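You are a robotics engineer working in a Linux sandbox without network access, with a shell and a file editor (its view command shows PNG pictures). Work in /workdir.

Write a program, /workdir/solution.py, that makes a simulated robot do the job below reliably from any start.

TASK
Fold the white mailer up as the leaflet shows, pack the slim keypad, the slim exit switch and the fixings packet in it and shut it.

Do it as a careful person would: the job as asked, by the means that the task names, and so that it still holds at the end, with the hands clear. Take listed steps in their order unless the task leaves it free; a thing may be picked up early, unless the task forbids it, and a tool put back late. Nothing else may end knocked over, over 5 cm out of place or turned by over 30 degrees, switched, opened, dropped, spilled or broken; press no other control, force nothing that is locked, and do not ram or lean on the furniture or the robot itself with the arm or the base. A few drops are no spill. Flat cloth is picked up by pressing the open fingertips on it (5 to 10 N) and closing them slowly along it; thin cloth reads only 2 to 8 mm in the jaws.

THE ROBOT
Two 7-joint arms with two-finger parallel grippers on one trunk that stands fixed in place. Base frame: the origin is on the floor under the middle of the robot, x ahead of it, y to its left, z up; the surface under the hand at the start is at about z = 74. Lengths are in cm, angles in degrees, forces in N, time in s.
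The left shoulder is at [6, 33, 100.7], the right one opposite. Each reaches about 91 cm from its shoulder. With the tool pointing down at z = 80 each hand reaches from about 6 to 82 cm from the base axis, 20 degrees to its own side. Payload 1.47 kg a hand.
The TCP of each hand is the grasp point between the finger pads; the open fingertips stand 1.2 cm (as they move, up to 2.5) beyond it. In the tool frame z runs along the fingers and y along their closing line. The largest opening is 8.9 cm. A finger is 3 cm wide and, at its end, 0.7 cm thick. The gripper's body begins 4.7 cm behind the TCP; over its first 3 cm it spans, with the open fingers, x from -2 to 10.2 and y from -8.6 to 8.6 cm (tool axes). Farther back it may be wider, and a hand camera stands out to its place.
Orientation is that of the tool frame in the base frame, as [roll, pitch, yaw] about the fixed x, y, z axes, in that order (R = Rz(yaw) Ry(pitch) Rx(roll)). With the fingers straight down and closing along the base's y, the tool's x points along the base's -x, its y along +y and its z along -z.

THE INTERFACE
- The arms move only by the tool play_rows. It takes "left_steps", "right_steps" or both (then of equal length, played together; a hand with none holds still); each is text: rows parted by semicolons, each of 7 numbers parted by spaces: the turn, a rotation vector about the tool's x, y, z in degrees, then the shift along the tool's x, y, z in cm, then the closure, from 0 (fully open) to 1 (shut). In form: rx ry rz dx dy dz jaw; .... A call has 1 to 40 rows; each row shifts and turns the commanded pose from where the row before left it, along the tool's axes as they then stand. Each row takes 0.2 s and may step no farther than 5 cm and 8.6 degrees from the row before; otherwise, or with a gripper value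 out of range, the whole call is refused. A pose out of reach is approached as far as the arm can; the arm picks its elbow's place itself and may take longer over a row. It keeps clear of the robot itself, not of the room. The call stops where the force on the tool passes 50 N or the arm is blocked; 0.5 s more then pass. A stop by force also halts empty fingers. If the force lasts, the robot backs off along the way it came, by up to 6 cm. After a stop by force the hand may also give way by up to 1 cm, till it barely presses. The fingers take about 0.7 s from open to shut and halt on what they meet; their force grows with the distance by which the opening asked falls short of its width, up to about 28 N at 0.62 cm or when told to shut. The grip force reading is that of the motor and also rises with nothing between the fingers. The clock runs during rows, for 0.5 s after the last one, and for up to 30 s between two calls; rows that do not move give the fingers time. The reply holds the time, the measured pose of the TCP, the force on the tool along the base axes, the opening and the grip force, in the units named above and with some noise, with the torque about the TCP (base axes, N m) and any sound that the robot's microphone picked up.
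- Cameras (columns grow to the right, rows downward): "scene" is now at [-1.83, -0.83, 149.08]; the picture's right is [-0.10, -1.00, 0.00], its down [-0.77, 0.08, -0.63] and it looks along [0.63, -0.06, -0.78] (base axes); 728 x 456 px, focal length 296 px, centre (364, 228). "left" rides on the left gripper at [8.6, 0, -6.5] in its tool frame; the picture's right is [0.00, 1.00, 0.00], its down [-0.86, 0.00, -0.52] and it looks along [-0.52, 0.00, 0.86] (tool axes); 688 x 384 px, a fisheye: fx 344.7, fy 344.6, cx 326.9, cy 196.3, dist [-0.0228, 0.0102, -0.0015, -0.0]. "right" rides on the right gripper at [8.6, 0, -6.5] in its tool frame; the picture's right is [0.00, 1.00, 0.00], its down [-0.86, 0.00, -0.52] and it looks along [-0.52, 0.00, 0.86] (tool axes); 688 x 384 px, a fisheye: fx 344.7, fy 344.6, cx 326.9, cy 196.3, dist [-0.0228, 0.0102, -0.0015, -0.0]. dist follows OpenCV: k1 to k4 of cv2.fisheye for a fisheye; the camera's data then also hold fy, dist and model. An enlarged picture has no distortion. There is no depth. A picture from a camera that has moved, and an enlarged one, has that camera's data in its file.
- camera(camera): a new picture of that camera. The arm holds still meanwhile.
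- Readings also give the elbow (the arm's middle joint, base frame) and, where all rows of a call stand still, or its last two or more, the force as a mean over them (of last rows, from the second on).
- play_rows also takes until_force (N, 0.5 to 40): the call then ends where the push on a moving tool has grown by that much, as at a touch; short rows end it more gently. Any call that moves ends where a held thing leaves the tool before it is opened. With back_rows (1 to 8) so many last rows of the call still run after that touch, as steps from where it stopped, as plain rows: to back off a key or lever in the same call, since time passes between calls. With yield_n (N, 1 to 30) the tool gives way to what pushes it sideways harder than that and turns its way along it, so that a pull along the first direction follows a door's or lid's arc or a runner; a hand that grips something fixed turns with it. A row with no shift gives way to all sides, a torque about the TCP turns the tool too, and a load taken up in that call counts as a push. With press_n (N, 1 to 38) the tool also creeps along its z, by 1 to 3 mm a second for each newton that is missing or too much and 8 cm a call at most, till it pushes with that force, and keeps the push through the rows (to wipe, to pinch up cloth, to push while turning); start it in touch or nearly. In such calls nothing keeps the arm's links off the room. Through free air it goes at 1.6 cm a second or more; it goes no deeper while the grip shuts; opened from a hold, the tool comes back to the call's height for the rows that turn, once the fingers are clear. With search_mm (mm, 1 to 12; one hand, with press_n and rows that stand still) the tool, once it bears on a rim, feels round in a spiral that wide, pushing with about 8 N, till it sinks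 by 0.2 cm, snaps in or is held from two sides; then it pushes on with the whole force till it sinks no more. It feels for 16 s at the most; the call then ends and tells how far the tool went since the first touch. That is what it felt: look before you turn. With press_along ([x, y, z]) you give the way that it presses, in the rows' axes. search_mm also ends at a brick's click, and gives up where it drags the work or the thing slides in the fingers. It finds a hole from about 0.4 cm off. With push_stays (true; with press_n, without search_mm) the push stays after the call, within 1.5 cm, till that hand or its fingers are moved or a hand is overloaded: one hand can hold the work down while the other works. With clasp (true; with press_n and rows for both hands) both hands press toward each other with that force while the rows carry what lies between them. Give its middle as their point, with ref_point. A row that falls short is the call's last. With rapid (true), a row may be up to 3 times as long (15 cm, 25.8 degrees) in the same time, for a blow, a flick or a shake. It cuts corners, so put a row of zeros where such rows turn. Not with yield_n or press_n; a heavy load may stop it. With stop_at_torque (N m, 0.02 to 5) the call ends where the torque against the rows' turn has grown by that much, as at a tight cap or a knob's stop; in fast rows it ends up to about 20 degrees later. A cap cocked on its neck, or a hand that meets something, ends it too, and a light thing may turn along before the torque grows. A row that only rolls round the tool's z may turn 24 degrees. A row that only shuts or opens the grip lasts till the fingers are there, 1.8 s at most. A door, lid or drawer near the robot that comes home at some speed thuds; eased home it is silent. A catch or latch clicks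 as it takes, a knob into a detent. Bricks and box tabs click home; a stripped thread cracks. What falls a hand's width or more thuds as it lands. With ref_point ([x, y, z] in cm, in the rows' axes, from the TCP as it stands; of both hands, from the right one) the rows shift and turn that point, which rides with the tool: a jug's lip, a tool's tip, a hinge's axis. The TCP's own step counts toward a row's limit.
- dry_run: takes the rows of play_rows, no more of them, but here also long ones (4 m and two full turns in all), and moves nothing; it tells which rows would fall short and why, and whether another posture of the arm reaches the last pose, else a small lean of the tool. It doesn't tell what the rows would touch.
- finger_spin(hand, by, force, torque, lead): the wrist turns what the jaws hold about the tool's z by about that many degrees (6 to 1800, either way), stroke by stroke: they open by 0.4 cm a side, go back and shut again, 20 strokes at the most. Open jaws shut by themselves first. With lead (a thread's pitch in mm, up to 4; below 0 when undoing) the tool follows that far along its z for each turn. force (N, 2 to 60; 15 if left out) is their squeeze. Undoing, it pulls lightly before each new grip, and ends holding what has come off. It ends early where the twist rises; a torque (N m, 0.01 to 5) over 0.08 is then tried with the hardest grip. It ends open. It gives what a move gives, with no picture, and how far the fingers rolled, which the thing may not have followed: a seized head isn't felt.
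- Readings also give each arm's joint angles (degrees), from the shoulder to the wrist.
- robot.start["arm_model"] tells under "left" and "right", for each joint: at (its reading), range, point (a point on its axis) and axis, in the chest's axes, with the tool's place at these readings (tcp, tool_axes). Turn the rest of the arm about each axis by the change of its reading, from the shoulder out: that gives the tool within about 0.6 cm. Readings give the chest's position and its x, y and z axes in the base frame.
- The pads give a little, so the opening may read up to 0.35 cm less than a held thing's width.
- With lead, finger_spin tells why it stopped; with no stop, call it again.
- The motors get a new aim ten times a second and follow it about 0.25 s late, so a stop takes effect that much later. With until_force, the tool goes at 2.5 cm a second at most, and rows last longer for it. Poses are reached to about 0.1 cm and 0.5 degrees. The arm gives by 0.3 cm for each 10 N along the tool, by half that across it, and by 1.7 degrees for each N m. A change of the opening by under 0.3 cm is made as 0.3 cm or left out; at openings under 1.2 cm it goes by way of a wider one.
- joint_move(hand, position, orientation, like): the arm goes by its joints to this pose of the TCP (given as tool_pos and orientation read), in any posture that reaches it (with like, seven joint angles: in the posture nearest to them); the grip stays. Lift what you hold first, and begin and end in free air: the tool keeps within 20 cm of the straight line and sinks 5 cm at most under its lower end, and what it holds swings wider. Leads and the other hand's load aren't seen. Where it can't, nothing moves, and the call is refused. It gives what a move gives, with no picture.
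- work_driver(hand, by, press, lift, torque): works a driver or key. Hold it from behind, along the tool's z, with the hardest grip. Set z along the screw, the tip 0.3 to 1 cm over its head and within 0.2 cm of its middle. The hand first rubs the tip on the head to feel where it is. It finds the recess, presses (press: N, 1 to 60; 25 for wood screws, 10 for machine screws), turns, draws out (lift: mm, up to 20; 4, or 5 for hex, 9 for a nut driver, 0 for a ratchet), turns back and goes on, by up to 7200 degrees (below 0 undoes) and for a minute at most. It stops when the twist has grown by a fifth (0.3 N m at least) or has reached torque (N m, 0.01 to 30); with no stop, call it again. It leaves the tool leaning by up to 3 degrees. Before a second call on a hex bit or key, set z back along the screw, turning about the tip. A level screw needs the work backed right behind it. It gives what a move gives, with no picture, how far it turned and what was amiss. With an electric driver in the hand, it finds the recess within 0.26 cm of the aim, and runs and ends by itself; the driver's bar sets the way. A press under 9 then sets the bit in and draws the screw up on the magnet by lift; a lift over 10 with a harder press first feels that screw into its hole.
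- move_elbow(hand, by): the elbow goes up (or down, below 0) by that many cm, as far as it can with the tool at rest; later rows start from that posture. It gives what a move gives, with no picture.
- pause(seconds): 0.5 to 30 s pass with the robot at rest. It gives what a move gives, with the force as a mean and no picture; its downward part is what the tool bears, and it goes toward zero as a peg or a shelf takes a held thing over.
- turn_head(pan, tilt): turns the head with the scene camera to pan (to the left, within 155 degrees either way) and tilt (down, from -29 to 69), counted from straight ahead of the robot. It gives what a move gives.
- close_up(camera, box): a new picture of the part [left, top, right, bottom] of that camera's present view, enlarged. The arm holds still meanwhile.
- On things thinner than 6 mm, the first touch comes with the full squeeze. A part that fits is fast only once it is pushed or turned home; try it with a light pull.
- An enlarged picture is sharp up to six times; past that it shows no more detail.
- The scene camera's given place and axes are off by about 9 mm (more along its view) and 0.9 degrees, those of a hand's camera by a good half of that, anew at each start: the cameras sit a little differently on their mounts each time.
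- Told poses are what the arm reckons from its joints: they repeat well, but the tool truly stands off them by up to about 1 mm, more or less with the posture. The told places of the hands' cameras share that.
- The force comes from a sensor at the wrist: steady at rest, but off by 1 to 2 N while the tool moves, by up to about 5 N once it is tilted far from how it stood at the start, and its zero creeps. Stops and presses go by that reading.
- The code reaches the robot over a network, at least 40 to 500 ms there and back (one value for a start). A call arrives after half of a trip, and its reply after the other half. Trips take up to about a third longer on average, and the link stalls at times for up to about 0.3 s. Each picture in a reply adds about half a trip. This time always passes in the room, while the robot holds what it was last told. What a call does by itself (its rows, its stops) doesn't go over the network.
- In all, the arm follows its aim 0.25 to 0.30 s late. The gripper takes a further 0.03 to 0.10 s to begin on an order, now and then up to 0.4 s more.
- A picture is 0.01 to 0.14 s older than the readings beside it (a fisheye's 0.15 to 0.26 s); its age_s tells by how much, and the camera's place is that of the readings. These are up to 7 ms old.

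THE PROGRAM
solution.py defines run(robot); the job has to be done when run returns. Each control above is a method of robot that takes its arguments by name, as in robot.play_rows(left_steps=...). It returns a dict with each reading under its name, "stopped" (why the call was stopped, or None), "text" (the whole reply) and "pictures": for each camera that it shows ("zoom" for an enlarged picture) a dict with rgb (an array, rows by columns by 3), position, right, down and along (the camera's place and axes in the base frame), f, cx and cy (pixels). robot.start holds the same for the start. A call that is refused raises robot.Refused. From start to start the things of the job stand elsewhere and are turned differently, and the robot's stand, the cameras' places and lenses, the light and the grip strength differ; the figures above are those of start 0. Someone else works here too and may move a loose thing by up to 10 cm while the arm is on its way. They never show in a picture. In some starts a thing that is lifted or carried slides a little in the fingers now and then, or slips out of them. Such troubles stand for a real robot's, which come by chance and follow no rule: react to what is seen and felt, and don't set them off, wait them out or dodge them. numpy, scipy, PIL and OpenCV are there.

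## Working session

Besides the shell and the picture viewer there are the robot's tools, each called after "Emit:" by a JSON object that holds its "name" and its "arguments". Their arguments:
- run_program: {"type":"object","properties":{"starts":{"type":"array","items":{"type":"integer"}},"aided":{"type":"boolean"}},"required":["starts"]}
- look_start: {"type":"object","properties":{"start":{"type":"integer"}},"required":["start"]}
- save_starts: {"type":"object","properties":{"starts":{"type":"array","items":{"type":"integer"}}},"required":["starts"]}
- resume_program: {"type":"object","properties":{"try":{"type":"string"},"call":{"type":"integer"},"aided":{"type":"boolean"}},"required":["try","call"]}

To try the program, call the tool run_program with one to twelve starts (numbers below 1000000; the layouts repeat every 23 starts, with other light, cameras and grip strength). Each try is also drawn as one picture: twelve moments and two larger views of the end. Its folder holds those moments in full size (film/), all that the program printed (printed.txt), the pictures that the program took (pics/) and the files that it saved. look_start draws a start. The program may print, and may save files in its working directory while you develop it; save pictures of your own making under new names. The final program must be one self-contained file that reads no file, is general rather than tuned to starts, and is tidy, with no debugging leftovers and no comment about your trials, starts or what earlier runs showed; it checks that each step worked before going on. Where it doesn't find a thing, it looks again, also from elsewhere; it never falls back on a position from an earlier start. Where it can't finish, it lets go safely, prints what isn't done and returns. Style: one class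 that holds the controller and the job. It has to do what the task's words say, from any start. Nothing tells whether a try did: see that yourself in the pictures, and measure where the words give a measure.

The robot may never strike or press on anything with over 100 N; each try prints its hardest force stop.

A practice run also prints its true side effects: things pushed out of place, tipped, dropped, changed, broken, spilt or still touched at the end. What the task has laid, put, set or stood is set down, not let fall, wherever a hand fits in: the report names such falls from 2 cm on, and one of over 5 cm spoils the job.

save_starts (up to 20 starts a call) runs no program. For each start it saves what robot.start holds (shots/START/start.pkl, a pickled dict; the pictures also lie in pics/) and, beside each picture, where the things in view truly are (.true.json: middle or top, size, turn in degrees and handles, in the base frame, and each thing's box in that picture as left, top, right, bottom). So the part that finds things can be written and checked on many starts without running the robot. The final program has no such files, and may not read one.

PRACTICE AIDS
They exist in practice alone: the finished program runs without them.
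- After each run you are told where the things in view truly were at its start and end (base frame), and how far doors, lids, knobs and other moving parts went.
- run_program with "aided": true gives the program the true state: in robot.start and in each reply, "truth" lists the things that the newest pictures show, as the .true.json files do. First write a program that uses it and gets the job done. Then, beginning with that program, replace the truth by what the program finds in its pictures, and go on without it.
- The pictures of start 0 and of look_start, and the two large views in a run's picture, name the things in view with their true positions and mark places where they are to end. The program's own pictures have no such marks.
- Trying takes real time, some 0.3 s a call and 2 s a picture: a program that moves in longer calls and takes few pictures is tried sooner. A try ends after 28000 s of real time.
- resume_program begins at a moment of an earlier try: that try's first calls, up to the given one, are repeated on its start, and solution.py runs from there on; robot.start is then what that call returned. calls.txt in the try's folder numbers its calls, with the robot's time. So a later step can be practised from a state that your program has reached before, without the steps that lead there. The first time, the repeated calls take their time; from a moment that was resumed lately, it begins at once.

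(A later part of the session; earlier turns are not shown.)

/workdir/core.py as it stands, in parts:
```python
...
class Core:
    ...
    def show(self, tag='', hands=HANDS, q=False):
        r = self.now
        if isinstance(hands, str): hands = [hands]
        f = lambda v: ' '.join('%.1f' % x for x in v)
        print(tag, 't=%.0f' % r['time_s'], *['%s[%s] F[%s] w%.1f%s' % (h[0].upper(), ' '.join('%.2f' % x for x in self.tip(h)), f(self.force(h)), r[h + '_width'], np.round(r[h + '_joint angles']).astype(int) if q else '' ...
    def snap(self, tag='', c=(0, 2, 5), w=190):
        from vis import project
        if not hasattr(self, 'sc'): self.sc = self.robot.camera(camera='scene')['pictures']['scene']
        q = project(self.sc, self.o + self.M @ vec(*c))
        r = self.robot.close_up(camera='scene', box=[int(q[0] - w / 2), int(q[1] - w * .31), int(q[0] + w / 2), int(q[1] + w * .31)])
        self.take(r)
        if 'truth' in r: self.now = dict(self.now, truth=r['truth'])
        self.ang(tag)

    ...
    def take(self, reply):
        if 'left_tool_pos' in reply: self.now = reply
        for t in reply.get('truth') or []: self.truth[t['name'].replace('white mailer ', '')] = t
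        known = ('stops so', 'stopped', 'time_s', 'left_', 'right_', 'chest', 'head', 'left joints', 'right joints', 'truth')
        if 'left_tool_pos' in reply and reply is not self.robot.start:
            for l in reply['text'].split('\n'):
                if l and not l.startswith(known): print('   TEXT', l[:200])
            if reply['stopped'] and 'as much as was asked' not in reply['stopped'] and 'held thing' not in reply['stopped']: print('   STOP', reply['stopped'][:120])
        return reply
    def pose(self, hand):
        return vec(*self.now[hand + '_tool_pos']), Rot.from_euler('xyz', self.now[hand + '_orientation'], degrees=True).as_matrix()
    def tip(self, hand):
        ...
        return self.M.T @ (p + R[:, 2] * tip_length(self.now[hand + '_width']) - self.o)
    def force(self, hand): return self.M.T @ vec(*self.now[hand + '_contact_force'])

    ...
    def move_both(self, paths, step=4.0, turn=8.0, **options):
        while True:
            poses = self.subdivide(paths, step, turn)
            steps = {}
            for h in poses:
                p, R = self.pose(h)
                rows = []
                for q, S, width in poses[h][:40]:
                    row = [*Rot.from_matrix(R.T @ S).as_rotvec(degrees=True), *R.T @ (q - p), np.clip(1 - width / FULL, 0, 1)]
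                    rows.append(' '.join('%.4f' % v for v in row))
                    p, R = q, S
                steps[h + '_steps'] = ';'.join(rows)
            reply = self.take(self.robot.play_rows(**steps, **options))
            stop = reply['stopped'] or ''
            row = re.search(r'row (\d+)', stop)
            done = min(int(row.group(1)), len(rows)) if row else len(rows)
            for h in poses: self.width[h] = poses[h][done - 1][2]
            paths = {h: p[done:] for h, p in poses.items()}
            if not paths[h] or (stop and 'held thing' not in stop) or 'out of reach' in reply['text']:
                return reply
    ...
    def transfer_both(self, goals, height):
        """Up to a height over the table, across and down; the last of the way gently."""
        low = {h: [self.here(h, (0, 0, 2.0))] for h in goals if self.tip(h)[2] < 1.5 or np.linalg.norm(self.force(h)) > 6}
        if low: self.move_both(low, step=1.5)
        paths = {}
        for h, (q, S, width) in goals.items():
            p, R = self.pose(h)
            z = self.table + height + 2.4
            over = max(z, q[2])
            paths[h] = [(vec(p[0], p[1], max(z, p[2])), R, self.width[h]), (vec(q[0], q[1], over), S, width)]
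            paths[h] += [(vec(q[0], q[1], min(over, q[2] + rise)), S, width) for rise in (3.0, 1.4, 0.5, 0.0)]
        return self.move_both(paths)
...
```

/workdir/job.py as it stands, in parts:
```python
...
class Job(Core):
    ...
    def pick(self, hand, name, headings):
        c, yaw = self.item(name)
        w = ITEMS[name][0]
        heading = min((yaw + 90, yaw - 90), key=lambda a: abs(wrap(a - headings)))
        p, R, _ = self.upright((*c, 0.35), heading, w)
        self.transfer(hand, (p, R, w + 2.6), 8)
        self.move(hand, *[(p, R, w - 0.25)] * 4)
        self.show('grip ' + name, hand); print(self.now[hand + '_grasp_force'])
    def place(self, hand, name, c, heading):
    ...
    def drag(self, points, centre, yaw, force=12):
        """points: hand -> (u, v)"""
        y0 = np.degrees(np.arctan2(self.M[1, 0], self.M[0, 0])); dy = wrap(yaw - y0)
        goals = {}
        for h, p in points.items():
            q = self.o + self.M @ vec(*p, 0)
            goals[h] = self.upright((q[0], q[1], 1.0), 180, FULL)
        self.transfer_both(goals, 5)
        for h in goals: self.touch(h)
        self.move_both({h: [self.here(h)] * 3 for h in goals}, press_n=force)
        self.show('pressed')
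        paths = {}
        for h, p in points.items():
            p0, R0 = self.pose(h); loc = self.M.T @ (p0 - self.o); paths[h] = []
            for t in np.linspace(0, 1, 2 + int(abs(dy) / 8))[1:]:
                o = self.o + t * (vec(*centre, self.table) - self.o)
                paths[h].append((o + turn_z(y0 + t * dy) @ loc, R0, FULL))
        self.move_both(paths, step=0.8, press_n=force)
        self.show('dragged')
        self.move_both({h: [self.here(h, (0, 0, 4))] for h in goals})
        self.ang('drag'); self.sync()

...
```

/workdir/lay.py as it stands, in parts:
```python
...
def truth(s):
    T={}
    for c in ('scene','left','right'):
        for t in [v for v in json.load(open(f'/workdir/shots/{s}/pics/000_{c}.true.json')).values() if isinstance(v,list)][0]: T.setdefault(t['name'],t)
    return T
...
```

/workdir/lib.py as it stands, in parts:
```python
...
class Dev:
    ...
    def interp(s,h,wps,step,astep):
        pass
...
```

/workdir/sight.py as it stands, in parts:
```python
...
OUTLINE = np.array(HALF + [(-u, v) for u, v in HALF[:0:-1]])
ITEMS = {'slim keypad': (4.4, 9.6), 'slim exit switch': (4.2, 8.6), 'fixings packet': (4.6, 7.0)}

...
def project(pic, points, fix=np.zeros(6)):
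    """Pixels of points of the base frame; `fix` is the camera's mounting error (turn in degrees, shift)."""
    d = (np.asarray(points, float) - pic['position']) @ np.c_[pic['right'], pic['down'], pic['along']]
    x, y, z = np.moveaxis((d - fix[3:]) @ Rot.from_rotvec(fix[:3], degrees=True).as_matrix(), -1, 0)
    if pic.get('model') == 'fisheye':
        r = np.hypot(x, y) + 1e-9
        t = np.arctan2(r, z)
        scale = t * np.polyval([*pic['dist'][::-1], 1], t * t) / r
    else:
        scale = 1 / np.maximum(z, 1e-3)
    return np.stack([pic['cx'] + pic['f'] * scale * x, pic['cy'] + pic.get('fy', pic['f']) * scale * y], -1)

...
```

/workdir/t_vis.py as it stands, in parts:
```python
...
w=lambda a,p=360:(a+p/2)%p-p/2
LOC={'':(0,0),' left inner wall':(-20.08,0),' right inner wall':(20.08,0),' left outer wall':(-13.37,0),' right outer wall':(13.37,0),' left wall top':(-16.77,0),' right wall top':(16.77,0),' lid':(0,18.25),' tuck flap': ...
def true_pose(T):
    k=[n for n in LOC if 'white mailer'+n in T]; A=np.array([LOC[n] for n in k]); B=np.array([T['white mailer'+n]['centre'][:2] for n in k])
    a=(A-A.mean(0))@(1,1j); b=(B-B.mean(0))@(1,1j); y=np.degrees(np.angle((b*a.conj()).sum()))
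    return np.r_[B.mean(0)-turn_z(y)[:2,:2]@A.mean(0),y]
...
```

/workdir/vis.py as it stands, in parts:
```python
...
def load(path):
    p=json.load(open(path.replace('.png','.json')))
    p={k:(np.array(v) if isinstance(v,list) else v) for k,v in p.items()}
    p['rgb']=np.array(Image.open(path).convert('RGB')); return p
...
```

```bash
cd /workdir; cat > prog.py <<'E'
"""Folds a roll-end mailer from its flat blank, packs three things in it and shuts it.

The mailer's frame has its origin in the middle of the base panel, on the table: u runs to the right,
v towards the lid and z up. `side` is +1 for the right half and -1 for the left. Lengths are in cm,
angles in degrees, forces in N.
"""
import re

import cv2
import numpy as np
from scipy.ndimage import gaussian_filter1d, map_coordinates
from scipy.optimize import least_squares
from scipy.spatial.transform import Rotation as Rot

SIDE = {'left': -1, 'right': 1}
OTHER = {'left': 'right', 'right': 'left'}
U, V, Z = np.eye(3)
DOWN = -Z
OPEN = 8.88
TABLE = 74.0
ITEMS = {'keypad': (4.4, 9.6), 'exit switch': (4.2, 8.6), 'fixings packet': (4.6, 7.0)}
HALF_OUTLINE = [(0, -12.2), (10, -12.2), (13.6, -11.95), (15.7, -10.6), (15.7, -6.3), (16.4, -6.3), (16.6, -5.9),
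                (23, -5.55), (23, 5.55), (16.6, 5.9), (16.4, 6.3), (15.7, 6.3), (15.7, 10.55), (13.6, 11.9), (9.3, 12.2),
                (11, 13.1), (14.4, 17.5), (14.4, 21.8), (9.2, 23.5), (8.7, 24.3), (8.7, 28), (7, 29.7)]
OUTLINE = np.array(HALF_OUTLINE + [(-u, v) for u, v in HALF_OUTLINE[:0:-1]])
PIVOT = np.array([0.0, 6.0])
BENCH_Y = -7.0


class Setback(Exception):
    """A step has not worked."""


# ---------------------------------------------------------------- geometry

def vec(*numbers):
    return np.array(numbers, float)


def unit(v):
    return np.asarray(v, float) / np.linalg.norm(v)


def sind(angle):
    return np.sin(np.radians(angle))


def cosd(angle):
    return np.cos(np.radians(angle))


def wrap(angle):
    return (angle + 180) % 360 - 180


def turn_z(angle):
    return Rot.from_euler('z', angle, degrees=True).as_matrix()


def placed(points, pose):
    """Points of the mailer's frame in the base frame, for a pose (x, y, yaw) of the mailer."""
    return np.asarray(points, float) @ turn_z(pose[2]).T + (pose[0], pose[1], TABLE)


def axes(z, x):
    z = unit(z)
    x = unit(x - z * np.dot(x, z))
    return np.c_[x, np.cross(z, x), z]


def lean(direction, angle):
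    """A tool axis that points down, with the fingertips leading in a direction."""
    return DOWN * cosd(angle) + direction * sind(angle)


def ray(angle):
    """The direction of a panel that has tipped from upright towards the front of the box."""
    return Z * cosd(angle) - V * sind(angle)


def tip_length(width):
    """How far the fingertips stand beyond the TCP."""
    return np.sqrt(5.5 ** 2 - (width / 2 - 0.9) ** 2) - 3.004


def split(hand, frame):
    """An orientation as a lean and a heading, the heading within the wrist's range."""
    axis = np.cross(DOWN, frame[:, 2])
    tilt = axis / max(np.linalg.norm(axis), 1e-9) * np.arccos(np.clip(-frame[2, 2], -1, 1))
    x = Rot.from_rotvec(-tilt).apply(frame[:, 0])
    middle = 45 * SIDE[hand]
    return np.r_[tilt, np.radians(middle + wrap(np.degrees(np.arctan2(x[1], x[0])) - middle))]


def join(parts):
    return Rot.from_rotvec(parts[:3]).as_matrix() @ axes(DOWN, vec(np.cos(parts[3]), np.sin(parts[3]), 0))


def over_table(place, height, heading, width, pitch=0, roll=0):
    """A waypoint (TCP, orientation, opening) with the fingertips' middle over a place on the table."""
    frame = axes(DOWN, vec(cosd(heading), sind(heading), 0)) @ Rot.from_euler('yx', (-pitch, roll), degrees=True).as_matrix()
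    return vec(place[0], place[1], TABLE + height) - frame[:, 2] * tip_length(width), frame, width


def stretch(hand, waypoint):
    """How much of its length the arm needs for a waypoint, as a fraction."""
    point, frame, _ = waypoint
    arm = point - 26.5 * frame[:, 2] - (6, -33 * SIDE[hand], 100.7)
    along = arm @ frame[:, 2]
    return np.hypot(along, np.linalg.norm(arm - along * frame[:, 2]) - 7.6) / 62.5


# ---------------------------------------------------------------- pictures

def edge_points(*edges):
    """Rows of (point, outward direction, run) along edges of the mailer's right half, and their mirror images."""
    rows = []
    for start, end, out in edges:
        run = vec(*end) - start
        rows += [(p, unit(out), unit(run)) for p in np.linspace(start, end, 2 + int(np.linalg.norm(run) / 0.4))]
    return np.r_[rows, np.array(rows) * (-1, 1, 1)]


def flat(start, end):
    return (*start, 0.2), (*end, 0.2), (end[1] - start[1], start[0] - end[0], 0)


SIDE_EDGES = edge_points(flat((17.2, -5.86), (22.5, -5.57)), flat((23, -1.6), (23, 1.6)), flat((22.5, 5.58), (17.2, 5.87)))
FRONT_EDGES = edge_points(flat((1.7, -12.2), (9.5, -12.2)), flat((15.72, -10.2), (15.72, -6.8)))
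BACK_EDGES = edge_points(flat((15.72, 6.8), (15.72, 10.2)), flat((14.39, 18), (14.39, 21.3)), flat((13.9, 21.92), (10, 23.26)),
                         flat((8.73, 24.8), (8.73, 27.6)), flat((6.2, 29.68), (0.3, 29.68)))
BLANK_EDGES = np.r_[SIDE_EDGES, FRONT_EDGES, BACK_EDGES]
FOOT_EDGES = edge_points(((0.2, -6.25, 0.05), (9.4, -6.25, 0.05), (0, -1, -1)))
RIM_EDGES = edge_points(((10.42, -5.5, 6.25), (10.42, 4.5, 6.25), U))


def project(picture, points, fix):
    """Pixels of points of the base frame; `fix` is the camera's mounting error (turn, shift)."""
    seen = (points - picture['position']) @ np.c_[picture['right'], picture['down'], picture['along']]
    x, y, z = np.moveaxis((seen - fix[3:]) @ Rot.from_rotvec(fix[:3], degrees=True).as_matrix(), -1, 0)
    if picture.get('model') == 'fisheye':
        radius = np.hypot(x, y) + 1e-9
        angle = np.arctan2(radius, z)
        scale = angle * np.polyval([*picture['dist'][::-1], 1], angle ** 2) / radius
    else:
        scale = 1 / np.maximum(z, 1e-3)
    return np.stack([picture['cx'] + picture['f'] * scale * x, picture['cy'] + picture.get('fy', picture['f']) * scale * y], -1)


def tones(rgb):
    red, green, blue = np.moveaxis(np.log(rgb.astype(np.float32) + 4), -1, 0)
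    return np.stack([red - green, green - blue, green], -1)


def plan_view(picture, fix, low, high, height, cell, last_row=None):
    """Colour classes, told apart by how they differ from the wood, on a level grid with rows along x."""
    grid = np.dstack(np.meshgrid(np.arange(low[0], high[0], cell), np.arange(low[1], high[1], cell), indexing='ij'))
    pixels = project(picture, np.dstack([grid, np.full(grid.shape[:2], TABLE + height)]), fix).astype(np.float32)
    rgb = cv2.GaussianBlur(picture['rgb'], (0, 0), 0.7)
    seen = (pixels >= 0).all(-1) & (pixels < (rgb.shape[1] - 1, last_row or rgb.shape[0] - 1)).all(-1)
    whole = tones(rgb[::4, ::4])
    warm = whole[(whole[..., 0] + whole[..., 1] > 0.48) & (whole[..., 2] > 3.8)]
    if not len(warm):
        raise Setback('the table is not in view')
    red, yellow, bright = np.moveaxis(tones(cv2.remap(rgb, pixels, None, cv2.INTER_LINEAR)) - np.median(warm, 0), -1, 0)
    plain = red + yellow < -0.35
    wood = (abs(red) < 0.16) & ~plain
    classes = dict(wood=wood, lit_wood=wood & (bright > -0.3), green=red < -0.6, orange=red > 0.22,
                   dark=plain & (bright < -0.6), light=plain & (bright >= -0.6))
    return dict({name: (mask & seen).astype(np.float32) for name, mask in classes.items()}, grid=grid, cell=cell)


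def filled(shape, polygons):
    """A mask of polygons whose corners are given as (row, column)."""
    mask = np.zeros(shape, np.uint8)
    for corners in polygons:
        cv2.fillPoly(mask, [np.round(corners[:, ::-1] * 16).astype(np.int32)], 1, shift=4)
    return mask


def match(view, inside, around, polygon, angles, allowed=1):
    """The best (score, place, angle) for a polygon that is filled with one map and ringed by another."""
    cell, best = view['cell'], (-np.inf, None, None)
    half = int((np.linalg.norm(polygon, axis=1).max() + 1.5) / cell)
    ring = cv2.getStructuringElement(cv2.MORPH_ELLIPSE, (2 * int(1.2 / cell) + 1,) * 2)
    for angle in angles:
        body = filled((2 * half + 1,) * 2, [polygon @ turn_z(angle)[:2, :2].T / cell + half])
        score = allowed * sum(cv2.filter2D(image, -1, mask / np.float32(mask.sum()), borderType=cv2.BORDER_CONSTANT)
                              for image, mask in ((inside, body), (around, cv2.dilate(body, ring) - body)))
        cell_at = np.unravel_index(score.argmax(), score.shape)
        if score[cell_at] > best[0]:
            best = score[cell_at], view['grid'][cell_at], angle
    return best


def rectangle(length, width):
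    return vec(length, width) / 2 * [(1, 1), (-1, 1), (-1, -1), (1, -1)]


def match_item(view, name, angles, allowed=1):
    """The place of a thing and the direction of its long side, or None."""
    inside, around = {'keypad': (1.25 * view['dark'], -1.5 * view['dark']),
                      'exit switch': (0.9 * view['light'] + 2 * view['green'], -view['light'] - view['orange']),
                      'fixings packet': (1.6 * view['orange'] + 0.6 * view['light'], -1.6 * view['orange'])}[name]
    score, place, angle = match(view, inside, around, rectangle(*ITEMS[name][::-1]), angles, allowed)
    return (place, angle) if score > 0.6 else None


def match_blank(view):
    score, place, yaw = match(view, view['light'] - view['wood'], view['wood'] - 0.5 * view['light'],
                              OUTLINE - PIVOT, range(-180, 180, 3))
    if score < 0.9:
        raise Setback('the flat mailer is not in view')
    return vec(*place - turn_z(yaw)[:2, :2] @ PIVOT, yaw)


def find_edges(picture, fix, edges, pose, reach):
    """Where the white card ends near its expected edges: the edge points, their pixels and weights from pixels to cm."""
    steps = np.linspace(-reach - 0.4, reach + 0.4, 61)
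    pixels = project(picture, placed(edges[:, None, 0] + steps[:, None] * edges[:, None, 1], pose), fix)
    blue = map_coordinates(picture['rgb'][..., 2].astype(float), [pixels[..., 1], pixels[..., 0]], order=1, cval=np.nan)
    pitch = np.median(np.linalg.norm(pixels[:, 31] - pixels[:, 30], axis=1))
    fall = -gaussian_filter1d(blue, max(1.0, 1 / pitch), order=1)
    span = int(np.ceil(0.35 / (steps[1] - steps[0])))
    rows = np.flatnonzero(np.isfinite(blue).all(1))
    k = fall[rows, span:-span].argmax(1) + span
    before, peak, after = (fall[rows, k + i] for i in (-1, 0, 1))
    offset = np.interp(k + 0.5 * (before - after) / np.minimum(before + after - 2 * peak, -1e-9), np.arange(61), steps)
    good = (blue[rows, k - span] > 1.45 * blue[rows, k + span] + 5) & (peak >= np.maximum(before, after))
    edges = edges[rows[good]]
    spots = edges[:, 0] + offset[good, None] * edges[:, 1]
    pixel, out, run = (project(picture, placed(spots + d, pose), fix) for d in (0, 0.1 * edges[:, 1], 0.1 * edges[:, 2]))
    across = (run - pixel)[:, ::-1] * (1, -1)
    return edges, pixel, across * 0.1 / np.sum(across * (out - pixel), 1, keepdims=True)


def misses(picture, fix, found, pose):
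    edges, pixel, weight = found
    return np.sum((project(picture, placed(edges[:, 0], pose), fix) - pixel) * weight, 1)


def adjust(views, pose, fixes, free=(), scatter=0.08):
    """The mailer's pose, and the errors of the cameras in `free`, that best suit views (camera, picture, found edges)."""
    def unpack(x):
        return x[:3], {**fixes, **dict(zip(free, x[3:].reshape(-1, 6)))}

    def residuals(x):
        trial, fix = unpack(x)
        miss = np.concatenate([misses(picture, fix[camera], found, trial) for camera, picture, found in views]) / scatter
        return np.r_[scatter * np.sign(miss) * np.sqrt(np.log1p(miss ** 2)), 0.12 * x[3:], 0.02 * (x[:3] - pose)]
    return unpack(least_squares(residuals, np.concatenate([pose, *[fixes[camera] for camera in free]]), max_nfev=40).x)


def align(camera, picture, edges, pose, fixes, free=(), reaches=(1.6, 0.7, 0.35)):
    """Draws the model's edges onto those of one picture; gives the pose, the camera errors and the edges that agree."""
    for reach in reaches:
        found = find_edges(picture, fixes[camera], edges, pose, reach)
        pose, fixes = adjust([(camera, picture, found)], pose, fixes, free, reach / 5)
    good = abs(misses(picture, fixes[camera], found, pose)) < 0.15
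    return pose, fixes, [part[good] for part in found]


class MailerJob:
    """The controller of the two arms, and the job."""

    def __init__(self, robot):
        self.robot = robot
        self.now = robot.start
        self.scene = robot.start['pictures']['scene']
        self.width = {hand: min(self.now[hand + '_width'], OPEN) for hand in SIDE}
        self.fixes = {camera: np.zeros(6) for camera in ('scene', 'left', 'right')}
        self.pose = vec(0, 0, 0)
        self.edges = BLANK_EDGES
        self.calibrated = False
        self.carrier = None
        self.clicks = 0

    # ------------------------------------------------------------ readings

    def take(self, reply):
        self.now = reply
        self.clicks += sum(line.count('click') for line in reply['text'].split('\n') if line.startswith('heard'))
        return reply

    def tool(self, hand):
        return vec(*self.now[hand + '_tool_pos']), Rot.from_euler('xyz', self.now[hand + '_orientation'], degrees=True).as_matrix()

    def tip(self, hand):
        """The middle of the fingertips in the mailer's frame."""
        point, frame = self.tool(hand)
        return (point + frame[:, 2] * tip_length(self.opening(hand)) - placed((0, 0, 0), self.pose)) @ turn_z(self.pose[2])

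    def force(self, hand):
        return vec(*self.now[hand + '_contact_force']) @ turn_z(self.pose[2])

    def opening(self, hand):
        return self.now[hand + '_width']

    def wait(self, seconds):
        self.take(self.robot.pause(seconds=seconds))

    # ------------------------------------------------------------ motion

    def at(self, point, z, x, width=0.0, pad=None):
        """A waypoint with the fingertips' middle, or the tip of the pad on the side `pad`, at a point of the mailer's frame."""
        frame = axes(z, x)
        offset = frame[:, 2] * tip_length(width)
        if pad is not None:
            offset = offset + frame[:, 1] * np.sign(frame[:, 1] @ pad) * width / 2
        return placed(point - offset, self.pose), turn_z(self.pose[2]) @ frame, width

    def moved(self, waypoint, by):
        return waypoint[0] + turn_z(self.pose[2]) @ by, *waypoint[1:]

    def here(self, hand, by=(0, 0, 0), width=None):
        return self.moved((*self.tool(hand), self.width[hand] if width is None else width), by)

    def subdivide(self, paths, step, turn):
        """Equally many poses for each hand, none farther from the one before than a step and a turn."""
        last = {hand: self.here(hand) for hand in paths}
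        poses = {hand: [] for hand in paths}
        for i in range(max(map(len, paths.values()))):
            goal = {hand: path[min(i, len(path) - 1)] for hand, path in paths.items()}
            ends = {hand: (split(hand, last[hand][1]), split(hand, goal[hand][1])) for hand in paths}
            size = max(max(np.linalg.norm(goal[hand][0] - last[hand][0]) / step,
                           np.degrees(np.linalg.norm((b - a)[:3]) + abs(b - a)[3]) / turn) for hand, (a, b) in ends.items())
            for t in np.linspace(0, 1, max(1, int(np.ceil(size - 1e-6))) + 1)[1:]:
                for hand, (a, b) in ends.items():
                    point, width = ((1 - t) * last[hand][k] + t * goal[hand][k] for k in (0, 2))
                    poses[hand].append((point, join(a + t * (b - a)), width))
            last = goal
        return poses

    def rows(self, hand, poses):
        point, frame = self.tool(hand)
        rows = []
        for goal, turned, width in poses:
            row = *Rot.from_matrix(frame.T @ turned).as_rotvec(degrees=True), *(goal - point) @ frame, np.clip(1 - width / OPEN, 0, 1)
            rows.append(' '.join('%.4f' % number for number in row))
            point, frame = goal, turned
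        return ';'.join(rows)

    def move_both(self, paths, step=4.0, turn=8.0, **options):
        """Plays paths of waypoints; True if a touch that was asked for ended them."""
        while all(paths.values()):
            poses = self.subdivide(paths, step, turn)
            reply = self.take(self.robot.play_rows(**{hand + '_steps': self.rows(hand, poses[hand][:40]) for hand in poses}, **options))
            stop = reply['stopped'] or ''
            row = re.search(r'row (\d+)', stop)
            done = min(int(row.group(1)) if row else 40, 40, *map(len, poses.values()))
            self.width.update({hand: poses[hand][max(done, 1) - 1][2] for hand in poses})
            if 'out of reach' in reply['text']:
                raise Setback('a pose is out of reach')
            if 'as much as was asked' in stop:
                return True
            if stop and 'held thing' not in stop:
                raise Setback(stop)
            if self.carrier and self.now[self.carrier + '_grasp_force'] < 3:
                self.carrier = None
                raise Setback('the thing has slipped from the fingers')
            paths = {hand: path[done:] for hand, path in poses.items()}
        return False

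    def move(self, hand, *path, **options):
        return self.move_both({hand: list(path)}, **options)

    def shift(self, hand, by, **options):
        return self.move(hand, self.here(hand, by), **options)

    def touch(self, hand, depth=2.0, force=3.0):
        if not self.shift(hand, DOWN * depth, step=0.25, until_force=force):
            raise Setback('the hand met nothing')

    def along(self, hand, direction):
        return [float(c) for c in turn_z(self.pose[2]) @ unit(direction) @ self.tool(hand)[1]]

    def press(self, hand, force, direction=DOWN, rows=3, **options):
        self.move(hand, *[self.here(hand)] * rows, press_n=force, press_along=self.along(hand, direction), **options)

    def ease_off(self, *hands):
        """Lifts hands that bear on something, so that the next rows start from where they truly are."""
        low = [hand for hand in hands if self.tip(hand)[2] < 1.5 or np.linalg.norm(self.force(hand)) > 8]
        if low:
            self.move_both({hand: [self.here(hand, 2 * Z)] for hand in low}, step=1.5)

    def transfer(self, goals, height):
        """Up to a height over the table, across and down; the last of the way gently."""
        self.ease_off(*goals)
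        level = TABLE + height + 2.4
        paths = {}
        for hand, (goal, frame, width) in goals.items():
            point, *rest = self.here(hand)
            paths[hand] = [(vec(*point[:2], max(level, point[2])), *rest)]
            paths[hand] += [(vec(*goal[:2], min(max(level, goal[2]), goal[2] + rise)), frame, width) for rise in (50, 3, 1.4, 0.5, 0)]
        self.move_both(paths)

    def aside(self, *hands, height=12):
        self.transfer({hand: over_table((34, -52 * SIDE[hand]), 25, 180, OPEN) for hand in hands}, height)

    def settle_posture(self, *hands):
        """Brings arms that stand aside into the posture from which the folding goes within all joints' ranges."""
        for hand in hands:
            self.transfer({hand: over_table((44, -34 * SIDE[hand]), 26, 180, OPEN)}, 26)
            self.take(self.robot.joint_move(hand=hand, position=[46, -32 * SIDE[hand], 101], orientation=[180, 0, 180],
                                            like=[-50, 30, 70, 120, -30, 70, -140]))

    # ------------------------------------------------------------ looking

    def zoom(self, points):
        """An enlarged picture of the scene camera that holds the given points."""
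        pixels = project(self.scene, np.asarray(points, float), self.fixes['scene'])
        size = self.scene['rgb'].shape[1::-1]
        box = np.clip([pixels.min(0), pixels.max(0)], 0, size).astype(int)
        return self.robot.close_up(camera='scene', box=box.ravel().tolist())['pictures']['zoom']

    def hand_picture(self, hand):
        self.wait(0.5)
        return self.robot.camera(camera=hand)['pictures'][hand]

    def table_view(self, picture, height):
        """A plan of the table, with the mask `top` of its surface."""
        view = plan_view(picture, self.fixes['scene'], (15, -75), (105, 80), height, 0.35)
        count, labels, stats, _ = cv2.connectedComponentsWithStats(cv2.morphologyEx(view['lit_wood'], cv2.MORPH_OPEN, np.ones((5, 5))).astype(np.uint8))
        large = np.isin(labels, [i for i in range(1, count) if stats[i, cv2.CC_STAT_AREA] * 0.35 ** 2 > 250])
        if not large.any():
            raise Setback('the table is not in view')
        hull = cv2.convexHull(np.argwhere(large).astype(np.int32))[:, 0]
        return dict(view, top=filled(large.shape, [hull]))

    def table_picture(self):
        self.aside('left', 'right')
        return self.zoom([(x, y, TABLE) for x in (24, 102) for y in (-66, 66)])

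    def find_item(self, picture, name):
        view = self.table_view(picture, 0.8)
        return match_item(view, name, range(0, 180, 6), cv2.erode(view['top'], np.ones((5, 5))))

    def survey_blank(self, picture):
        """Finds the flat mailer, and its place at the table's front edge, where the front wall overhangs."""
        guess = match_blank(plan_view(picture, self.fixes['scene'], (15, -60), (105, 65), 0.2, 0.5))
        self.pose, self.fixes, found = align('scene', picture, BLANK_EDGES, guess, self.fixes, () if self.calibrated else ['scene'])
        if len(found[0]) < 0.5 * len(BLANK_EDGES):
            raise Setback('the mailer is not seen clearly')
        view = self.table_view(picture, 0)
        near = abs(view['grid'][0, :, 1] - BENCH_Y) < 20
        self.bench = vec(np.median(view['grid'][view['top'][:, near].argmax(0), 0, 0]) + 7.2, BENCH_Y, -90)
        return view, found

    def calibrate(self):
        """Finds the mounting errors of the three cameras from views of the flat mailer."""
        picture = self.table_picture()
        views = [('scene', picture, self.survey_blank(picture)[1])]
        for hand, side in SIDE.items():
            for u, v, heading in ((9, -6, 180), (-7, -6, 180), (12, 6, -75 * side)):
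                self.move(hand, over_table(placed((u * side, v, 0), self.pose), 23, heading, OPEN))
                picture = self.hand_picture(hand)
                middle = placed((*PIVOT, 0), self.pose)
                guess = match_blank(plan_view(picture, self.fixes[hand], middle - 36, middle + 36, 0.2, 0.5))
                views.append((hand, picture, align(hand, picture, BLANK_EDGES, guess, self.fixes, [hand])[2]))
            self.aside(hand)
        pose, fixes = adjust(views, self.pose, self.fixes, list(self.fixes))
        for camera, picture, found in views:
            if len(found[0]) < 100 or np.median(abs(misses(picture, fixes[camera], found, pose))) > 0.15:
                raise Setback('the views of the mailer disagree')
        self.pose, self.fixes, self.calibrated = pose, fixes, True

    def measure(self):
        """Follows the mailer by the edges that the scene camera sees of it; False if they are too few."""
        points = self.edges[:, 0]
        corners = [(u, v, z) for u in (points[:, 0].min() - 3, points[:, 0].max() + 3) for v, z in ((points[:, 1].min() - 3, 0), (points[:, 1].max() + 3, 5))]
        pose, _, (edges, *_) = align('scene', self.zoom(placed(corners, self.pose)), self.edges, self.pose, self.fixes)
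        point, run = edges[:, 0], edges[:, 2]
        grip = np.c_[run[:, 1], -run[:, 0], -np.sum(run[:, :2] * point[:, :2], 1) / 10]
        if np.linalg.eigvalsh(grip.T @ grip)[0] < 4:
            return False
        self.pose = pose
        return True

    # ------------------------------------------------------------ the three things

    def plan_grasp(self, hand, place, angle, width):
        """The most upright grasp (heading, pitch, roll) that the arm reaches, and the height to look from."""
        middle = 150 * SIDE[hand]
        square = min((angle, angle + 180), key=lambda a: abs(wrap(a - middle)))
        tilts = sorted(((pitch - 8 + 3 * abs(roll) + abs(skew), turn + skew, pitch, roll) for turn in (square, square + 180)
                        for pitch in range(8, 33, 4) for roll in (0, -5, 5, -10, 10) for skew in (0, -12, 12, -24, 24)), key=lambda t: t[0])
        for _, heading, pitch, roll in tilts:
            if abs(wrap(heading - middle)) < 115 and stretch(hand, over_table(place, 9, heading, width, pitch, roll)) < 1:
                return heading, pitch, roll
        raise Setback('a thing lies out of reach')

    def grasp_height(self, name, pitch, roll):
        return 0.25 + 1.5 * sind(pitch) + (ITEMS[name][0] / 2 + 2) * abs(sind(roll))

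    def pick(self, name):
        """Takes a thing by its long sides; gives the hand and the grasp's tilt."""
        width = ITEMS[name][0]
        seen = self.find_item(self.table_picture(), name)
        if not seen:
            raise Setback('the %s is not in view' % name)
        hand = 'left' if seen[0][1] > BENCH_Y + 5 else 'right'
        for _ in range(4):
            heading, *tilt = self.plan_grasp(hand, *seen, width)
            self.transfer({hand: over_table(seen[0], 9, heading, width + 3, *tilt)}, 12)
            view = plan_view(self.hand_picture(hand), self.fixes[hand], seen[0] - 16, seen[0] + 16, 0.8, 0.14, last_row=262)
            aimed, seen = seen, match_item(view, name, range(0, 180, 2))
            if not seen:
                raise Setback('the %s is not where it was seen' % name)
            if np.linalg.norm(seen[0] - aimed[0]) < 2.5 and abs(sind(seen[1] - aimed[1])) < 0.35:
                break
        heading, *tilt = self.plan_grasp(hand, *seen, width)
        point, frame, _ = over_table(seen[0], self.grasp_height(name, *tilt), heading, width, *tilt)
        self.move(hand, (point + 4 * Z, frame, width + 3), (point + 2.5 * Z, frame, width + 3))
        if self.move(hand, (point, frame, width + 3), step=0.5, until_force=5):
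            raise Setback('the fingers came down on the %s' % name)
        self.move(hand, *[(point, frame, width - 0.25)] * 5)
        if abs(self.opening(hand) - width) > 0.4 or self.now[hand + '_grasp_force'] < 6:
            raise Setback('the %s is not in the fingers' % name)
        self.carrier = hand
        self.shift(hand, 3 * Z, step=1)
        return hand, tilt

    def set_down(self, hand, name, waypoint, clearance):
        """Lowers a held thing from a little above a waypoint until it rests, and lets it go."""
        self.move(hand, self.moved(waypoint, 0.7 * Z), step=1.0)
        self.touch(hand, 1.6)
        self.carrier = None
        self.move(hand, *[self.here(hand, width=ITEMS[name][0] + clearance)] * 3, self.here(hand, 3 * Z, ITEMS[name][0] + clearance), step=1)

    def room(self, view):
        """For each cell of a plan, its distance from all that the mailer and the hands will sweep."""
        areas = [OUTLINE @ turn_z(self.pose[2])[:2, :2].T + self.pose[:2] + t * self.pivot_error() for t in np.linspace(0, 1, 8)]
        areas += [(rectangle(*size) + (0, v)) @ turn_z(-90)[:2, :2].T + self.bench[:2] for size, v in (((51, 56), 13), ((71, 10), 0))]
        swept = filled(view['top'].shape, [(area - view['grid'][0, 0]) / view['cell'] for area in areas])
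        return cv2.distanceTransform(1 - swept, cv2.DIST_L2, 5) * view['cell']

    def clear_table(self):
        """Sets aside one thing that lies in the way or far off; False if there is none."""
        picture = self.table_picture()
        view, _ = self.survey_blank(picture)
        room, grid = self.room(view), view['grid']
        for name in ITEMS:
            seen = self.find_item(picture, name)
            if not seen:
                raise Setback('the %s is not in view' % name)
            hand = 'left' if seen[0][1] > BENCH_Y + 5 else 'right'
            away = np.linalg.norm(grid - seen[0], axis=-1)
            reach = np.linalg.norm(grid - (6, -33 * SIDE[hand]), axis=-1)
            if room.flat[away.argmin()] > 4.5 and reach.flat[away.argmin()] < 68:
                continue
            bare = cv2.morphologyEx(np.maximum(view['wood'], away < 6).astype(np.uint8), cv2.MORPH_CLOSE, np.ones((3, 3))) * view['top']
            free = cv2.distanceTransform(bare, cv2.DIST_L2, 5) * view['cell']
            merit = np.minimum(np.minimum(free, room), 7.5) - 0.01 * away - 100 * ((reach > 65) | ((grid[..., 1] - BENCH_Y) * SIDE[hand] > 0))
            spot = grid[np.unravel_index(merit.argmax(), merit.shape)]
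            hand, tilt = self.pick(name)
            goal = over_table(spot, self.grasp_height(name, *tilt), 180, self.width[hand], *tilt)
            self.move(hand, self.moved(goal, 3 * Z), step=3)
            self.set_down(hand, name, goal, 2)
            return True
        return False

    def pack(self, name, u):
        hand, tilt = self.pick(name)
        side, width = SIDE[hand], self.width[hand]

        def spot(u, v, rise):
            return over_table(placed((u, v, 0), self.pose), self.grasp_height(name, *tilt) + rise, self.pose[2] - 90, width, *tilt)
        self.move(hand, spot(30 * side, 0.3, 3), spot(20 * side, 0.3, 3), step=3)
        self.measure()
        self.move(hand, spot(20 * side, 0.3, 7.2), spot(u, 0.3, 7.2), spot(u, 0.3, 7.2), step=2.5)
        if self.move(hand, spot(u, 0.3, 1.2), step=0.5, until_force=5):
            raise Setback('the %s does not go in' % name)
        self.set_down(hand, name, spot(u, 0.3, 0.2), 0.8)
        return hand

    def spread(self, hand):
        """Parts the two things in the box with the backs of the fingers, to make room for the third."""
        def spot(height, width):
            return self.at((0, 0.3, height), lean(V, 8), -V, width)
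        self.move(hand, spot(3.5, 0), spot(3.5, 0), spot(3.5, 0), spot(0.9, 0), step=1)
        self.move(hand, *[spot(0.9, width) for width in np.linspace(0.4, 5.6, 14)], spot(0.9, 5.6), spot(0.9, 4.5), spot(3.5, 4.5))

    # ------------------------------------------------------------ bringing the blank to the table's edge

    def pivot_error(self):
        return (placed((*PIVOT, 0), self.bench) - placed((*PIVOT, 0), self.pose))[:2]

    def slide_blank(self):
        """One stroke of sliding and turning the blank under the fingertips; False if it lies in place."""
        self.survey_blank(self.table_picture())
        shift, turn = self.pivot_error(), wrap(self.bench[2] - self.pose[2])
        if np.linalg.norm(shift) < 1.3 and abs(turn) < 3:
            return False
        pivot, turn = placed((*PIVOT, 0), self.pose)[:2], np.clip(turn, -64, 64)

        def fingers(hand, centre, angle, radius=13):
            return over_table(centre - SIDE[hand] * radius * turn_z(angle)[:2, 1], 1.0, 180 + angle / 2, 6)
        strokes = {hand: [fingers(hand, pivot, -turn / 2)] + [fingers(hand, pivot + shift, a) for a in np.linspace(-turn, turn, 9) / 2] for hand in SIDE}
        if max(stretch(hand, self.moved(strokes[hand][0], 5 * Z)) for hand in SIDE) > 1:
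            hand = 'left' if pivot[1] > 0 else 'right'
            strokes = {hand: [fingers(hand, centre, 0, 0) for centre in (pivot, pivot + shift)]}
        self.transfer({hand: stroke[0] for hand, stroke in strokes.items()}, 6)
        for hand in strokes:
            self.touch(hand)
        self.move_both({hand: [self.here(hand)] * 3 for hand in strokes}, press_n=12)
        self.move_both({hand: [(vec(*point[:2], self.tool(hand)[0][2]), *rest) for point, *rest in stroke[1:]] for hand, stroke in strokes.items()},
                       step=0.8, press_n=12)
        self.move_both({hand: [self.here(hand, 4 * Z)] for hand in strokes})
        return True

    # ------------------------------------------------------------ folding

    def hold(self, hand, point, z, x, width=OPEN, force=32, height=5):
        """Presses the fingertips on a flat part of the mailer and leaves them so."""
        self.transfer({hand: self.at((*point, 1.0), z, x, width)}, height)
        self.touch(hand)
        self.press(hand, force, push_stays=True)
        self.measure()

    def swing(self, hand, out, length, start, end, force):
        """Takes the edge of a panel along its arc, pressing it towards its crease."""
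        arc = [self.here(hand, (out * (cosd(a) - cosd(start)) + Z * (sind(a) - sind(start))) * length) for a in np.linspace(start, end, 4)[1:]]
        slope = start / 2 + end / 4
        self.move(hand, *arc, step=0.3, press_n=force, press_along=self.along(hand, -out * cosd(slope) - Z * sind(slope)))

    def lift_edge(self, hand, crease, out, length, x, force, height, dwell):
        """Raises the free edge of a panel that lies on the table, on the pad of one open finger."""
        outside = self.at(vec(*crease, 0.7) + out * (length + 0.8), lean(-out, 3), x, OPEN, out)
        self.transfer({hand: outside}, height)
        self.touch(hand, force=2.5)
        self.press(hand, force - 1, -out, rows=10)
        self.swing(hand, out, length, 0, 20, force)
        self.swing(hand, out, length, 20, 46, force)
        self.wait(dwell)
        self.shift(hand, out * 2.2 - Z * 1.2, step=1.0)
        return outside

    def raise_back(self):
        """Stands the tuck flap up, pinches it and leads the lid and the back wall over the base and back."""
        def carry(angle):
            return self.at(vec(5.5, 6.15, 3.3) + (V * cosd(angle) + Z * sind(angle)) * (18.1 + 0.1 * sind(angle)), DOWN, U)
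        self.transfer({'right': self.at((8, 24, 4), DOWN, U, OPEN)}, 12)
        self.hold('left', (-2, 12.5), lean(U, 12), -U)
        self.move('right', self.lift_edge('right', (5.5, 24.23), V, 5.5, U, 11, 2, 0.5), step=1.0)
        self.press('right', 7, -V, rows=8)
        self.swing('right', V, 5.5, 25, 45, 8)
        self.swing('right', V, 5.5, 45, 62, 8)
        self.move('right', self.at((5.5, 24.33, 3.6), DOWN, U, OPEN, V), step=0.5)
        self.move('right', *[self.at((5.5, 24.33, 3.3), DOWN, U, width, V) for width in np.linspace(OPEN, 0, 10)], carry(0), carry(0))
        self.edges = np.r_[SIDE_EDGES, FRONT_EDGES]
        self.hold('left', (-18.7, 0), lean(U, 10), -U, height=3)
        self.move('right', *[carry(angle) for angle in (*range(6, 137, 10), 143)], step=1.5)
        self.wait(20)
        self.move('right', *[carry(angle) for angle in range(135, 84, -10)], step=1.5)
        self.move('right', *[self.here('right', width=5)] * 3, self.here('right', 5 * Z, 5))

    def raise_front(self):
        """Takes the overhanging front wall from below and leads it over the base and back."""
        def spot(angle):
            tilt = 22 * np.clip((130 - angle) / 60, 0, 1)
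            z, radial = lean(V, tilt), -V * cosd(angle) + Z * sind(angle)
            if angle < 90 - tilt:
                edge = radial * 6.05 + z * np.interp(angle, (-12, 50), (3.0, 1.2))
            else:
                edge = radial * np.interp(angle, (70, 130), (4.85, 4.5))
            edge = edge + vec(-6, -6.15, 0.1) - 0.1 * (V * sind(angle) + Z * cosd(angle))
            return self.at(edge - 1.5 * (V * cosd(tilt) + Z * sind(tilt)), z, -V)
        self.transfer({'left': self.at((-18, -6, 10), DOWN, -V)}, 8)
        self.move('right', self.at((24, 8, 26), DOWN, U, 7), self.at((24, -4, 14), DOWN, -V, 7))
        self.measure()
        self.hold('right', (8.5, 2), DOWN, -V, 7, height=8)
        self.move('left', self.at((-8, -15, 8), lean(V, 15), -V), self.moved(spot(-12), 5 * Z - 1.5 * V), self.moved(spot(-12), -1.5 * V))
        self.move('left', *[spot(angle) for angle in (-12, -4, 4, 12, 20, *range(30, 131, 10), 139)], step=0.6, turn=3)
        self.wait(20)
        self.move('left', *[spot(angle) for angle in range(130, 54, -15)], step=0.8, turn=4)
        self.shift('left', (0, -1.5, 6))
        self.edges = np.r_[SIDE_EDGES, FOOT_EDGES]

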